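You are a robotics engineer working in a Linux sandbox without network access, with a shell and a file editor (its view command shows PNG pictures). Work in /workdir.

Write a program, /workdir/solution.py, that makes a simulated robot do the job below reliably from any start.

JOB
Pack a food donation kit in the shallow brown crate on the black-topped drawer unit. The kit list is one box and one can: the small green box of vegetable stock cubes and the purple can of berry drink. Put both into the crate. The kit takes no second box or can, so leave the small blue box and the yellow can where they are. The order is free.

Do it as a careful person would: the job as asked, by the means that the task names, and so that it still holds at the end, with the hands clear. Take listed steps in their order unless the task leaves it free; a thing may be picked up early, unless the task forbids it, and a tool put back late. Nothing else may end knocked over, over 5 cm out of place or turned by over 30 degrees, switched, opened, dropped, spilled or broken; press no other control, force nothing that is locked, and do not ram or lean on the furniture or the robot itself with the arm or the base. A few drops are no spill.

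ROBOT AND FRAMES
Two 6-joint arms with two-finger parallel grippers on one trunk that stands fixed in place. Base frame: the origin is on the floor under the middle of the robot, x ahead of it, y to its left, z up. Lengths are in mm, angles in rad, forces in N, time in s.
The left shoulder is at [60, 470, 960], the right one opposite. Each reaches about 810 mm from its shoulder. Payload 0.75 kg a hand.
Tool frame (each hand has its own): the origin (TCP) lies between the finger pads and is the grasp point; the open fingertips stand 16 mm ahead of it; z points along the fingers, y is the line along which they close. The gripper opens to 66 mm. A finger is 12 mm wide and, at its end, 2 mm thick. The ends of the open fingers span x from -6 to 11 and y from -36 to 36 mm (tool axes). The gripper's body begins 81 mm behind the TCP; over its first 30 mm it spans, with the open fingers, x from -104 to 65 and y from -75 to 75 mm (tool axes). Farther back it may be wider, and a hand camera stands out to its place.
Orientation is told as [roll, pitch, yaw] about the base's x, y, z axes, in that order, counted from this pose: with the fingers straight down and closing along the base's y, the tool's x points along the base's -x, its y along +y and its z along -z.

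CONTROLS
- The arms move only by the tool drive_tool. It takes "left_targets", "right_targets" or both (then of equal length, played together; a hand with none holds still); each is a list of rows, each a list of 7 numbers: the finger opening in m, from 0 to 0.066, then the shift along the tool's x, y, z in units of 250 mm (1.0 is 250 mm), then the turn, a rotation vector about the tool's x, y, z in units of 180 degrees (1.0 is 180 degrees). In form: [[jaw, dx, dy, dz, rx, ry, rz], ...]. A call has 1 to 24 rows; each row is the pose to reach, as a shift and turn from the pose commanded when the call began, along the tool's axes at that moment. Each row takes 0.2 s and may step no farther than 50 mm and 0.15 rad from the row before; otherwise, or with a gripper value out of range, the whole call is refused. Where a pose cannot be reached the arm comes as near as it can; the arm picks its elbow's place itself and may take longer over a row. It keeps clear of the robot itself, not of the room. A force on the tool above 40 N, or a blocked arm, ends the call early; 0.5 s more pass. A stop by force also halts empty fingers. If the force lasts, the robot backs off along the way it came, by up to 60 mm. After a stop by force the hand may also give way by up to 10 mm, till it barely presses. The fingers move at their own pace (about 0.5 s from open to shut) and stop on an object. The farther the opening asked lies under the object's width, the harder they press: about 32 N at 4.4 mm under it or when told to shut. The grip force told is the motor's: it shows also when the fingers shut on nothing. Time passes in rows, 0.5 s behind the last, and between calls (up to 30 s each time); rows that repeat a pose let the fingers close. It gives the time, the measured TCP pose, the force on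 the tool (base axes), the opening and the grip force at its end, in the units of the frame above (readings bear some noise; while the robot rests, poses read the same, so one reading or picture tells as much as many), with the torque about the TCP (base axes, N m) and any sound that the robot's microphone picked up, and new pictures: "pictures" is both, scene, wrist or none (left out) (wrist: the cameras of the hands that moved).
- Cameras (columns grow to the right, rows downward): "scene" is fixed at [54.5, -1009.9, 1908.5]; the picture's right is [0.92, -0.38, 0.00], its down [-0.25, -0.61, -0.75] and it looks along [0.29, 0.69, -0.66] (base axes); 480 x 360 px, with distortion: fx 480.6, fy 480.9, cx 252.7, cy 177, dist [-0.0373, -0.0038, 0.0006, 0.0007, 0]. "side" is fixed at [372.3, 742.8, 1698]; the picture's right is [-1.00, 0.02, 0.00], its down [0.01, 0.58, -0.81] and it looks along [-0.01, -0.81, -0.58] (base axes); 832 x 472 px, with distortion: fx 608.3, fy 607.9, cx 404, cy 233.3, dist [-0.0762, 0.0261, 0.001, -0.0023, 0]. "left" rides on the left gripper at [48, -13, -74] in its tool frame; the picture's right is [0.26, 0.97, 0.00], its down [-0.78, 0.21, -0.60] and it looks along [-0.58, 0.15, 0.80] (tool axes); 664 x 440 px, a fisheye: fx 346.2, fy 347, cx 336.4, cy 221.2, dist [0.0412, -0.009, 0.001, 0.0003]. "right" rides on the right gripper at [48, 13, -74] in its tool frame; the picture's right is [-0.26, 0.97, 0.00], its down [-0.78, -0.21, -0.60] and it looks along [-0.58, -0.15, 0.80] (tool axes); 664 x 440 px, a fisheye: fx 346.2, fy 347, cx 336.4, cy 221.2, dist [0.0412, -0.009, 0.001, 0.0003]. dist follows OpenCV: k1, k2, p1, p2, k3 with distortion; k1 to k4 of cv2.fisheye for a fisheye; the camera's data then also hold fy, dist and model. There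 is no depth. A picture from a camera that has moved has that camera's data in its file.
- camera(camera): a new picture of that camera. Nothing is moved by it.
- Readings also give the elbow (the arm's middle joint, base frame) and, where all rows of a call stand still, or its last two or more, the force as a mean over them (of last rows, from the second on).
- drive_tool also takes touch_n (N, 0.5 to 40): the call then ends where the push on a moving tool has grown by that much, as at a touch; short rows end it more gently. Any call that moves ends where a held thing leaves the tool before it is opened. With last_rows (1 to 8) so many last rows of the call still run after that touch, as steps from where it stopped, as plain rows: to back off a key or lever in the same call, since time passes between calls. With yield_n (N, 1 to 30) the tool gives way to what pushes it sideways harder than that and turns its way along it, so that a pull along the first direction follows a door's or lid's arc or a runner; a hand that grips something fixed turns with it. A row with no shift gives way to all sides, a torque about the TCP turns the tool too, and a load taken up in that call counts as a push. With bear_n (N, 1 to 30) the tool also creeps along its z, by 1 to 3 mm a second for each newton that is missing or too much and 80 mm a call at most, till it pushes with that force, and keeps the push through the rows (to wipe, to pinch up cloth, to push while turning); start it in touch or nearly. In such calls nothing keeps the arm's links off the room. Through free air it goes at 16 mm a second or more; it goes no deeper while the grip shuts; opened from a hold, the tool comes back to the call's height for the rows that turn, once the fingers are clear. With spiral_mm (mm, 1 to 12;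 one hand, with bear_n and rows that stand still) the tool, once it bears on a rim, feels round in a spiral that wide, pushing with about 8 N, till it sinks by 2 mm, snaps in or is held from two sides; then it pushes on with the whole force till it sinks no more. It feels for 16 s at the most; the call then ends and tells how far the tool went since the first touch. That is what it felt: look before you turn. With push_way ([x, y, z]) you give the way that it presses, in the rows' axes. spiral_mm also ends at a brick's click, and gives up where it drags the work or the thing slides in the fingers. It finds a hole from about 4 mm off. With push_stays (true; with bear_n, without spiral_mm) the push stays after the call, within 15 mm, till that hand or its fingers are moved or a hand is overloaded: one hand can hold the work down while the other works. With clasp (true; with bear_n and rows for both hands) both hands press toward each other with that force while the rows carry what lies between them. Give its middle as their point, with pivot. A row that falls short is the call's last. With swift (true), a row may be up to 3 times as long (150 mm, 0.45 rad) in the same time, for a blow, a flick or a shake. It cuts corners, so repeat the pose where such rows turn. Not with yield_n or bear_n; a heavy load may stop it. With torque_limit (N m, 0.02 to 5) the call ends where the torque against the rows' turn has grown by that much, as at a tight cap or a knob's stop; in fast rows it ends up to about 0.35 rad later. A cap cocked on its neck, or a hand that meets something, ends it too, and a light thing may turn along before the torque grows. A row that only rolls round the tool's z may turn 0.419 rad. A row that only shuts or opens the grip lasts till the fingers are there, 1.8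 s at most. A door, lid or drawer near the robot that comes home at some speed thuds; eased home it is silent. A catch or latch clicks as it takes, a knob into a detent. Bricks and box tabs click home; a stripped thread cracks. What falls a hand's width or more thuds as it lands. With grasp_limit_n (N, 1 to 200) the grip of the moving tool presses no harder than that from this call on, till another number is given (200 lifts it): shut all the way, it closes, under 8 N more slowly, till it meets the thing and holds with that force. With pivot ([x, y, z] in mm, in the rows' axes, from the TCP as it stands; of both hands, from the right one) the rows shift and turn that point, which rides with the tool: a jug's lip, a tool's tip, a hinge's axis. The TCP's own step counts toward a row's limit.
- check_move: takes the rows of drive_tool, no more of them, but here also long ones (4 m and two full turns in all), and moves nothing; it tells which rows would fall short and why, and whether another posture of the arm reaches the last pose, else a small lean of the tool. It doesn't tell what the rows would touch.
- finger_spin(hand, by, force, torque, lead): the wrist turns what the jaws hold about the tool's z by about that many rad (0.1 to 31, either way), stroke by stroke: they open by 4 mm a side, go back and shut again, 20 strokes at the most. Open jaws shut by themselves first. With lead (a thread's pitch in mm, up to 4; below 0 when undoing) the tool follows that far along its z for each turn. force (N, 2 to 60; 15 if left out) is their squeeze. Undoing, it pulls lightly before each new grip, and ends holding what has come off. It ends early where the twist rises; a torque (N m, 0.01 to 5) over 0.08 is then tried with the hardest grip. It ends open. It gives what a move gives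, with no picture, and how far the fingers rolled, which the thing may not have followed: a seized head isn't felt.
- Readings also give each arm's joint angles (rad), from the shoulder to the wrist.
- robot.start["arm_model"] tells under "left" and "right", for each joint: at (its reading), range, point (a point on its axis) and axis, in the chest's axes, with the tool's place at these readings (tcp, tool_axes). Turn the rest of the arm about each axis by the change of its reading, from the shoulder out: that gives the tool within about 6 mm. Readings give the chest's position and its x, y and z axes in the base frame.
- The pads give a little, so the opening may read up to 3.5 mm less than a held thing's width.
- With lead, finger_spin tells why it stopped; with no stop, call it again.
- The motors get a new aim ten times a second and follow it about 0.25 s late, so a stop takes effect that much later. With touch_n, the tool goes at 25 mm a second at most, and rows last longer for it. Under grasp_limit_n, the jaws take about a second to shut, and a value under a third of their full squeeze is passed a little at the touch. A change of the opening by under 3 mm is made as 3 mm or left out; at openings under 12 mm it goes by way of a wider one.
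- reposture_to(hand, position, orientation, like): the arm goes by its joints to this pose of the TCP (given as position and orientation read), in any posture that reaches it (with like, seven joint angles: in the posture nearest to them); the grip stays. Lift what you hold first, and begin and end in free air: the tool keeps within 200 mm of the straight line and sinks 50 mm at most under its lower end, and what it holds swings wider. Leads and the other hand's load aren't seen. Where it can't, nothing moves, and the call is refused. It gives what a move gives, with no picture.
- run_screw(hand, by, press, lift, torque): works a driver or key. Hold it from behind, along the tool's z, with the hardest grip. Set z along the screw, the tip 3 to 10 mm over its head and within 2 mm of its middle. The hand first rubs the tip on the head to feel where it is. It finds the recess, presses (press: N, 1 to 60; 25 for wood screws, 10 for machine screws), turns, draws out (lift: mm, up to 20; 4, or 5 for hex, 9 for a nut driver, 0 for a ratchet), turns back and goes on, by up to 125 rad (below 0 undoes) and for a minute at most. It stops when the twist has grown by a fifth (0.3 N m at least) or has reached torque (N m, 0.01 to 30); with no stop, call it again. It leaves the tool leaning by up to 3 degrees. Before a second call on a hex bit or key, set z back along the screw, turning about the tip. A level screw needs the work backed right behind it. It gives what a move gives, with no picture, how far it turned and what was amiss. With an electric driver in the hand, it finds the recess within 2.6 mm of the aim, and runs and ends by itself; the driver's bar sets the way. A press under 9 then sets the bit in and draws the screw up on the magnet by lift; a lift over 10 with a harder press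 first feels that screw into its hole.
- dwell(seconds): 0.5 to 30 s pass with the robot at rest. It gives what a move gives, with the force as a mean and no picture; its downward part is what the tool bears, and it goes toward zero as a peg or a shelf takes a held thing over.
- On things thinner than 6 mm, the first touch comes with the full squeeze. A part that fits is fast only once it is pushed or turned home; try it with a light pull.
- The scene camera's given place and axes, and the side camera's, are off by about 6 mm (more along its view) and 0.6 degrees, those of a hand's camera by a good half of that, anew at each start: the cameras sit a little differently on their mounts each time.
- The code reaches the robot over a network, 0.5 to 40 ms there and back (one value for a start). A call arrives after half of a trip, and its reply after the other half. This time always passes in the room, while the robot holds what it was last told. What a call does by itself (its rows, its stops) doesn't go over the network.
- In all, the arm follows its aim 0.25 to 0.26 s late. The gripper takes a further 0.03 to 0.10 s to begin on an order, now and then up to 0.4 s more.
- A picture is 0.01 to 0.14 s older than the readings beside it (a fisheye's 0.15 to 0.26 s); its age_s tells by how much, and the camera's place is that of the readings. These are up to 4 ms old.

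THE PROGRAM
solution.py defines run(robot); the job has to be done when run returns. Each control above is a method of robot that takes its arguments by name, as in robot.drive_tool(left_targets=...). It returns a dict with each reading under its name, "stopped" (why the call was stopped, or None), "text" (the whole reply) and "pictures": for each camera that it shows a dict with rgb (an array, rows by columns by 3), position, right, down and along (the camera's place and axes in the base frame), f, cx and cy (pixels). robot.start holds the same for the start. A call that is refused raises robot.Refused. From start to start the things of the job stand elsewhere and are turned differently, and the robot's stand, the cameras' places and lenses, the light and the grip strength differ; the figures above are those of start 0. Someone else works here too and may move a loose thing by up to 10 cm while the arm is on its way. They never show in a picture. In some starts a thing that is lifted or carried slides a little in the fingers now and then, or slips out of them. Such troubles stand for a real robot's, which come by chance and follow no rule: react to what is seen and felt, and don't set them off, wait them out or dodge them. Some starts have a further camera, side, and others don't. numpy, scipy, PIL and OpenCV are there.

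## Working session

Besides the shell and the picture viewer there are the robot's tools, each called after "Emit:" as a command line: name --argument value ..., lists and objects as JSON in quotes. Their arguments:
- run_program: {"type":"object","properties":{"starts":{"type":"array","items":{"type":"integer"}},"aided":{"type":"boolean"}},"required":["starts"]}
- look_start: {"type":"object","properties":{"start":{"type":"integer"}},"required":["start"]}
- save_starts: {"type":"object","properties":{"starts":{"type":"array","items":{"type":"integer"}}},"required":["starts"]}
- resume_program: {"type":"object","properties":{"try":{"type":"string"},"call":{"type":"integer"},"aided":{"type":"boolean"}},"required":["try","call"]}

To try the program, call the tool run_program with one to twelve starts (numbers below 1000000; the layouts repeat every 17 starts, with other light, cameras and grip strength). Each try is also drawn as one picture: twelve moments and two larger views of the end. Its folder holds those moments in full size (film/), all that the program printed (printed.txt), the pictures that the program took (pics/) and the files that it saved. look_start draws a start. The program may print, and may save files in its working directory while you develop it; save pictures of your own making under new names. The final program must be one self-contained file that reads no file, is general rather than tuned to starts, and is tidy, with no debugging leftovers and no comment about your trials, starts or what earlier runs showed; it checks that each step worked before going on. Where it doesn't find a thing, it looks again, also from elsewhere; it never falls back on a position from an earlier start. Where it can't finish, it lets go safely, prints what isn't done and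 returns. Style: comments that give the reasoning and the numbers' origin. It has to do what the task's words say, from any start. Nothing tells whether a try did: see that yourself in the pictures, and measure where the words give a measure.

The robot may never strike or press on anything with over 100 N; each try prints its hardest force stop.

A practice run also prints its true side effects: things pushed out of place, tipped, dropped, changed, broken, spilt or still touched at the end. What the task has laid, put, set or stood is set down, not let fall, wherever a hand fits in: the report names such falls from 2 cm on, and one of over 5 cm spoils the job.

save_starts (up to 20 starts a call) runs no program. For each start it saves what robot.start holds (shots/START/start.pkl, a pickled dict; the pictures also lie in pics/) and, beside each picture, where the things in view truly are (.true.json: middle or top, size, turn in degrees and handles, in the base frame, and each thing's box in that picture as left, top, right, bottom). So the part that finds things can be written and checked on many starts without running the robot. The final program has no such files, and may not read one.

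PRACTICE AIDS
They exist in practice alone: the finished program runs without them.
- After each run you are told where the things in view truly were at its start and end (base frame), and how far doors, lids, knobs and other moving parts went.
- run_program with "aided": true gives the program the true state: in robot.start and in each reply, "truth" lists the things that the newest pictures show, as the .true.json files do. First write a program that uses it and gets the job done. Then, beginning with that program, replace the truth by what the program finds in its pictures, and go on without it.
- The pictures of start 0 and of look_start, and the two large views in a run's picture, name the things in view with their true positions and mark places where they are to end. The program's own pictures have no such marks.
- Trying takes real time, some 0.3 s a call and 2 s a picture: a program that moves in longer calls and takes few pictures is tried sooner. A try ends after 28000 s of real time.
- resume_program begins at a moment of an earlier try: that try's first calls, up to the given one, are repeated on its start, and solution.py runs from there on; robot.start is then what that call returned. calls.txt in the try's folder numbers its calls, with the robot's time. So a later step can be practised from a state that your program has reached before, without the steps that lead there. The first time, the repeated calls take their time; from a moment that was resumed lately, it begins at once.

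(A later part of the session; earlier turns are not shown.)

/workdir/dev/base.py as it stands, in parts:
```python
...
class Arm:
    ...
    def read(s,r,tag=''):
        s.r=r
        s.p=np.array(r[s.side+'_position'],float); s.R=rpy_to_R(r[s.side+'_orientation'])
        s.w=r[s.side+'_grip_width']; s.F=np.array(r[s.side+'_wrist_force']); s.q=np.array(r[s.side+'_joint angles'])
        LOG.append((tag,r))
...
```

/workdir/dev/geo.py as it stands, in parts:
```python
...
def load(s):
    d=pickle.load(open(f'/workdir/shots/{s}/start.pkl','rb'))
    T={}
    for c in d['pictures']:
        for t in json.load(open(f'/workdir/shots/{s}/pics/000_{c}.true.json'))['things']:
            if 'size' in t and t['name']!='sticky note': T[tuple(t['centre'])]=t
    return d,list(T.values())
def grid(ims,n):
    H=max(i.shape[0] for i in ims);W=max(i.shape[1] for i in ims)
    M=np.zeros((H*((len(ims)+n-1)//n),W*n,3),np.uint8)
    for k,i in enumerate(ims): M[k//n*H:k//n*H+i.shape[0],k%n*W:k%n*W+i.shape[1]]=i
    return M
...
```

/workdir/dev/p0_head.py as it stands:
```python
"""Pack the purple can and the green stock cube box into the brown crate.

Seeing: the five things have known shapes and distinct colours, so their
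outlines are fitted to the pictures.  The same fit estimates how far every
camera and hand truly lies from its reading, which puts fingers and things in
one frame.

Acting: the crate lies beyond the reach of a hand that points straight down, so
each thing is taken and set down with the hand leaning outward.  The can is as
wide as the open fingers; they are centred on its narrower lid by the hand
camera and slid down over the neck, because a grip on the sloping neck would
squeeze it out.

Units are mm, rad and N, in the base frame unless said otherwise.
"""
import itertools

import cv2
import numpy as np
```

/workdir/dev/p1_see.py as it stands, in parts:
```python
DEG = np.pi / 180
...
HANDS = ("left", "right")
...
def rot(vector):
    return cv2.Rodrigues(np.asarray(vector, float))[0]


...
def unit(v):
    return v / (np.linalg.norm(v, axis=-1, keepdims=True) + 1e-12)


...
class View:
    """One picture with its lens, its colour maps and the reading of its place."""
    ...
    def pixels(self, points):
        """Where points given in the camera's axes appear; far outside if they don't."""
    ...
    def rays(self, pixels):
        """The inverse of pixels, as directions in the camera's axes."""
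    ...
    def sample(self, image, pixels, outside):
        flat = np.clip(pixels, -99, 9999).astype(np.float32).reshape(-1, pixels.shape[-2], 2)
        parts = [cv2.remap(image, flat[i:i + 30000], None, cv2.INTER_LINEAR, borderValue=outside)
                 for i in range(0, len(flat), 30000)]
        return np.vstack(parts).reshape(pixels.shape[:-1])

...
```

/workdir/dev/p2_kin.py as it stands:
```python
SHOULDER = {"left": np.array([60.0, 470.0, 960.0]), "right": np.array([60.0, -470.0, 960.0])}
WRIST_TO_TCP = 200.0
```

View /workdir/dev/c.png

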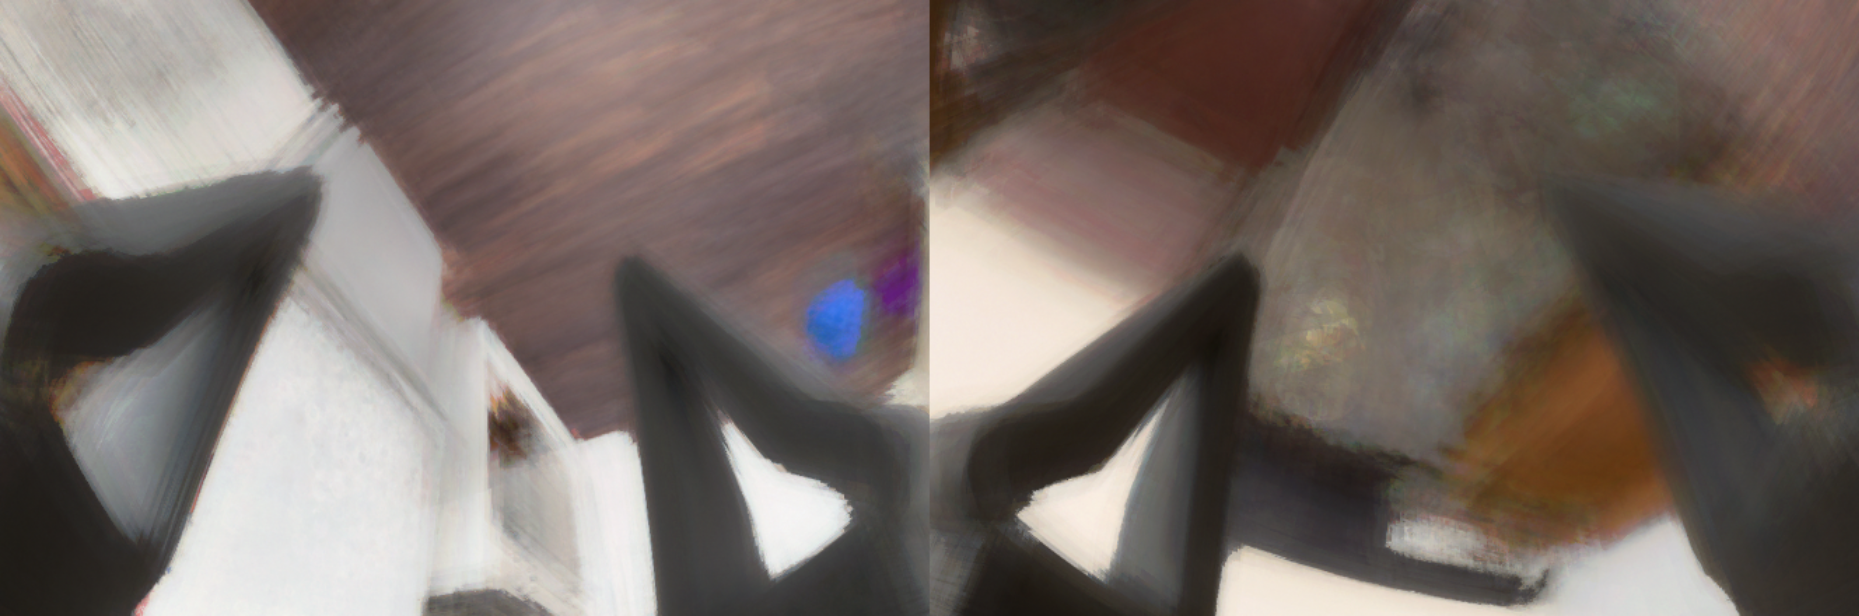

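```bash
cd /workdir/dev; cat > fin2.py <<'EOF'
from t1 import *
import pickle
from scipy.optimize import least_squares
from scipy.ndimage import map_coordinates
med,ref=pickle.load(open('fin.pkl','rb'))
# rough lines in the left camera's median picture (px/1.4): (sign, kind, a, b)
L=[(-1,0,(312,222),(175,545)),(-1,1,(285,168),(110,196)),(1,0,(617,300),(655,590)),(1,1,(650,265),(815,378))]
v0=ref['left']; rough=[]
for sg,k,a,b in L:
    r=v0.rays(np.array([a,b])/1.4)@(v0.tool[1].T@v0.axes).T
    rough.append((sg,k,unit(np.linspace(r[0],r[1],30))))
obs=[]
for s in range(57):
    d,T=load(s)
    for h in HANDS:
        v=View(h,d['pictures'][h],d); C=v.tool[1].T@v.axes; eye=(v.position-v.tool[0])@v.tool[1]; mir=np.array([1,1 if h=='left' else -1,1])
        o=[]
        for sg,k,r in rough:
            px=v.pixels((r*mir)@C); t=unit(np.gradient(px,axis=0)); n=t@[[0,1],[-1,0]]
            st=np.arange(-22,23,1.); P=px[:,None]+st[:,None]*n[:,None]
            prof=v.sample(v.maps['finger'],P,0); g=np.gradient(cv2.GaussianBlur(prof,(5,1),1),axis=1)
            if prof[:,:8].mean()>prof[:,-8:].mean(): g=-g
            best=max(((map_coordinates(g,[np.arange(30),np.linspace(a,b,30)],order=1).clip(-.1,.1).mean(),a,b) for a in np.arange(2,43,1.) for b in np.arange(max(2,a-10),min(43,a+10),1.)))
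            if best[0]<0.045: continue
            j=np.linspace(best[1],best[2],30); pts=[]
            for i in range(30):
                lo=max(int(j[i])-2,1); m=lo+g[i,lo:min(lo+6,44)].argmax(); a,b,c=g[i,m-1:m+2]
                if b>0.04 and b>=a and b>c: pts.append(px[i]+(st[m]+.5*(c-a)/(2*b-a-c))*n[i])
            if len(pts)>20: o.append((sg*mir[1],k,v.rays(np.array(pts))@C.T))
        if len(o)==4: obs.append((h,eye,v.jaw,o))
print(len(obs),sum(o[0]=='left' for o in obs))
def res1(ob,f,m):
    h,eye,jaw,o=ob; out=[]
    for sg,k,r in o:
        a,b=(np.array([f[0],0,16.]),np.array([f[1],0,-30.])) if k==0 else (np.array([f[2],f[3],16.]),np.array([f[4],f[5],-30.]))
        a,b=[(p+[0,jaw/2+f[6],0])*[1,sg,1]-eye-m[:3] for p in (a,b)]
        out.append((r@rot(m[3:]*DEG).T)@unit(np.cross(a,b))*346*(4/len(r))**.5)
    return np.concatenate(out+[m[:3]/2*.4,m[3:]/.2*.4])
f=np.array([-5,-15,6,2,15,20,0.]); ms=np.zeros((len(obs),6))
from scipy.sparse import lil_matrix
ns=[len(res1(o,f,ms[0])) for o in obs]; J=lil_matrix((sum(ns),7+6*len(obs))); J[:,:7]=1; e=np.r_[0,np.cumsum(ns)]
for i in range(len(obs)): J[e[i]:e[i+1],7+6*i:13+6*i]=1
F=least_squares(lambda x:np.concatenate([res1(o,x[:7],x[7+6*i:13+6*i]) for i,o in enumerate(obs)]),np.r_[f,ms.ravel()],jac_sparsity=J,loss='soft_l1',max_nfev=60)
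np.set_printoptions(precision=2); ms=F.x[7:].reshape(-1,6); print(F.x[:7],F.cost/len(obs)); print(ms.mean(0),ms.std(0),np.abs(ms).max(0))
for h in HANDS: print(h,ms[[o[0]==h for o in obs]].mean(0))
print(np.median(np.abs(F.fun))*(25/4)**.5)
EOF
time python fin2.py
```

```text
15 11
[  8.52   1.09  16.96 -16.84  22.78  10.55  -4.71] 9.18481211389608
[-0.    0.32 -0.23  0.37 -0.13 -1.38] [2.44 3.84 4.45 1.22 0.64 1.62] [4.49 6.05 8.73 1.81 1.22 3.6 ]
left [-0.54  2.23  1.11  1.09 -0.32 -1.61]
right [ 1.47 -4.93 -3.92 -1.6   0.4  -0.74]
0.31304999603853273
real	0m12.703s
user	0m12.757s
sys	0m0.180s
```

```bash
cd /workdir/dev; python - <<'EOF'
import re
s=open('fin2.py').read()
s=s.replace("if best[0]<0.045: continue","if best[0]<0.02: continue").replace("b>0.04 and","b>0.015 and")
s=s.replace("        if len(o)==4: obs","""        if s<6:
            im=d['pictures'][h]['rgb'][:,:,::-1].copy()
            for _,_,r in o:
                for q in v.pixels(r@C): cv2.circle(im,tuple(q.round().astype(int)),1,(0,0,255),-1)
            ims.append(im[80:])
        if len(o)==4: obs""").replace("obs=[]","obs=[];ims=[]").replace("def res1","cv2.imwrite('c.png',grid(ims,3))\ndef res1")
open('fin2.py','w').write(s)
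EOF
python fin2.py
```

```text
40 31
[  8.69   1.24  15.99 -14.18  23.44   8.34  -4.63] 10.165930664371924
[ 0.01  0.85 -0.24  0.54 -0.14 -1.15] [1.98 3.49 4.31 1.2  0.67 1.94] [4.25 6.28 9.42 2.15 1.33 4.53]
left [-0.29  2.18  0.56  1.16 -0.24 -1.45]
right [ 1.06 -3.72 -3.01 -1.58  0.21 -0.09]
0.29887566366668605
```

View /workdir/dev/c.png

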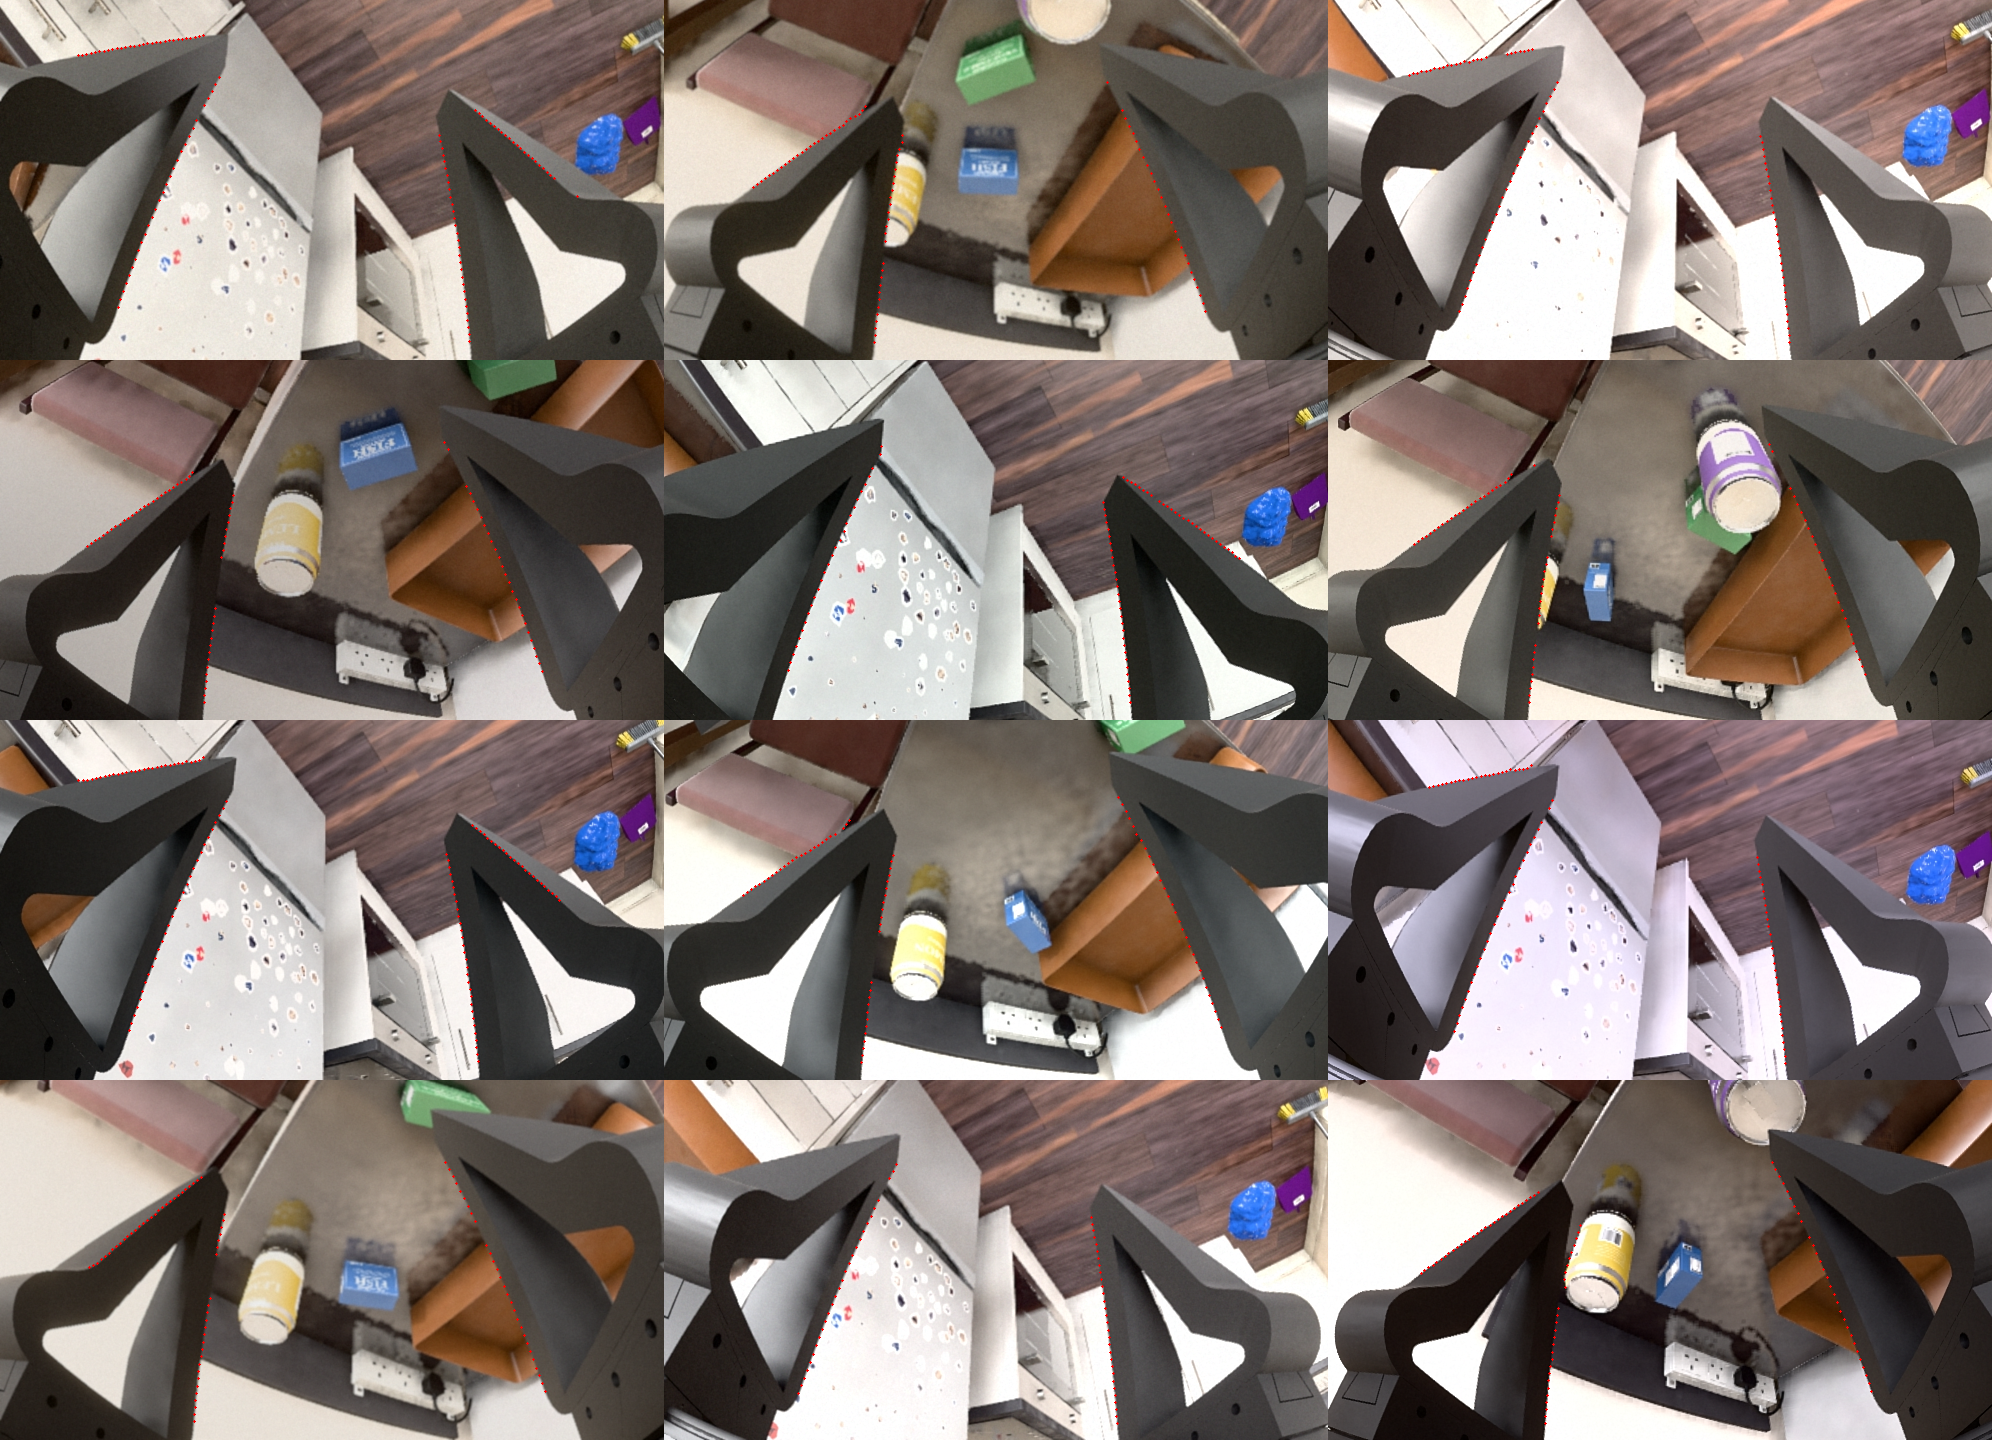

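```bash
cd /workdir/dev; python - <<'EOF'
s=open('fin2.py').read()
s=s.replace("for sg,k,a,b in L:","for sg,k,a,b in L[::2]:").replace("if len(o)==4","if len(o)==2")
s=s.replace("(np.array([f[0],0,16.]),np.array([f[1],0,-30.]))","(np.array([f[0],f[2],16.]),np.array([f[1],f[3],-30.]))").replace("+f[6],0]",",0]").replace("f=np.array([-5,-15,6,2,15,20,0.])","f=np.array([-5,-15,0,0,0,0,0.])")
open('fin2.py','w').write(s)
EOF
python fin2.py
```

```text
104 56
[  4.86 -11.28  -3.19   1.23   0.     0.     0.  ] 0.8386391251078804
[ 0.03  0.21 -0.   -0.06  0.02  0.02] [2.93 1.91 0.36 0.16 0.25 0.06] [7.09 5.72 0.73 0.54 2.11 0.16]
left [-0.08  0.99  0.01 -0.07  0.02  0.01]
right [ 0.15 -0.69 -0.01 -0.05  0.03  0.03]
0.13912598399986664
```

```bash
cd /workdir/dev; python - <<'EOF'
s=open('fin2.py').read()
i=s.index("from scipy.sparse import lil")
s=s[:i]+'''
pickle.dump(obs,open('finobs.pkl','wb'))
np.set_printoptions(precision=2)
def solve(f): return [least_squares(lambda m:res1(o,f,m),np.zeros(6),method='lm') for o in obs]
R=solve(np.array([4.86,-11.28,-3.19,1.23])); obs=[o for o,r in zip(obs,R) if r.cost<2]; print(len(obs))
for free in ([0,1,2,3],[0,1]):
    def full(p): f=np.zeros(4); f[free]=p; return f
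    F=least_squares(lambda p:np.concatenate([r.fun for r in solve(full(p))]),np.array([1,-11,1,1.])[free],diff_step=1e-3,max_nfev=12)
    R=solve(full(F.x)); ms=np.array([r.x for r in R]); print(F.x,F.cost/len(obs),ms.std(0))
    for h in HANDS: print(h,ms[[o[0]==h for o in obs]].mean(0))
'''
open('fin2.py','w').write(s)
EOF
python fin2.py
```

```text
104 56
98
[  5.14 -11.09  -3.3    1.15] 0.717098470153824 [2.89 1.92 0.46 0.15 0.1  0.06]
left [ 0.06  1.03 -0.01 -0.07  0.03  0.01]
right [-0.07 -0.79  0.02 -0.06 -0.03  0.04]
[-1.26 -8.84] 5.149282810743177 [2.73 2.5  0.45 1.23 0.2  0.23]
left [ 0.04  2.07 -0.01  1.14  0.05 -0.22]
right [-0.05 -1.88  0.01 -1.29 -0.06  0.24]
```

```bash
cd /workdir/dev; cat > fin3.py <<'EOF'
from t1 import *
import pickle
from scipy.optimize import least_squares
obs=pickle.load(open('finobs.pkl','rb'))
s=open('fin2.py').read(); exec(s[s.index('def res1'):s.index('f=np.array([-5')])
np.set_printoptions(precision=2)
def solve(f): return [least_squares(lambda m:res1(o,f,m),np.zeros(6),method='lm') for o in obs]
R=solve(np.array([4.86,-11.28,-3.19,1.23])); obs=[o for o,r in zip(obs,R) if r.cost<2]
def mean(f):
    ms=np.array([r.x*([1,1,1,1,1,1] if o[0]=='left' else [1,-1,1,-1,1,-1]) for o,r in zip(obs,solve(f))]); return ms.mean(0)*[1,1,1,10,10,10]
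F=least_squares(mean,[0,-15,0,0.],diff_step=1e-3,max_nfev=12); print(F.x,F.fun)
R=solve(F.x); ms=np.array([r.x for r in R]); print(np.mean([r.cost for r in R]),ms.std(0),np.abs(ms).max(0))
EOF
python fin3.py
```

```text
[ -0.87 -17.06  -0.23   4.2 ] [ 0.    0.    0.03 -0.    0.   -0.  ]
0.7359561396568475 [3.1  1.82 0.49 0.15 0.1  0.06] [7.51 5.22 1.25 0.48 0.26 0.19]
```

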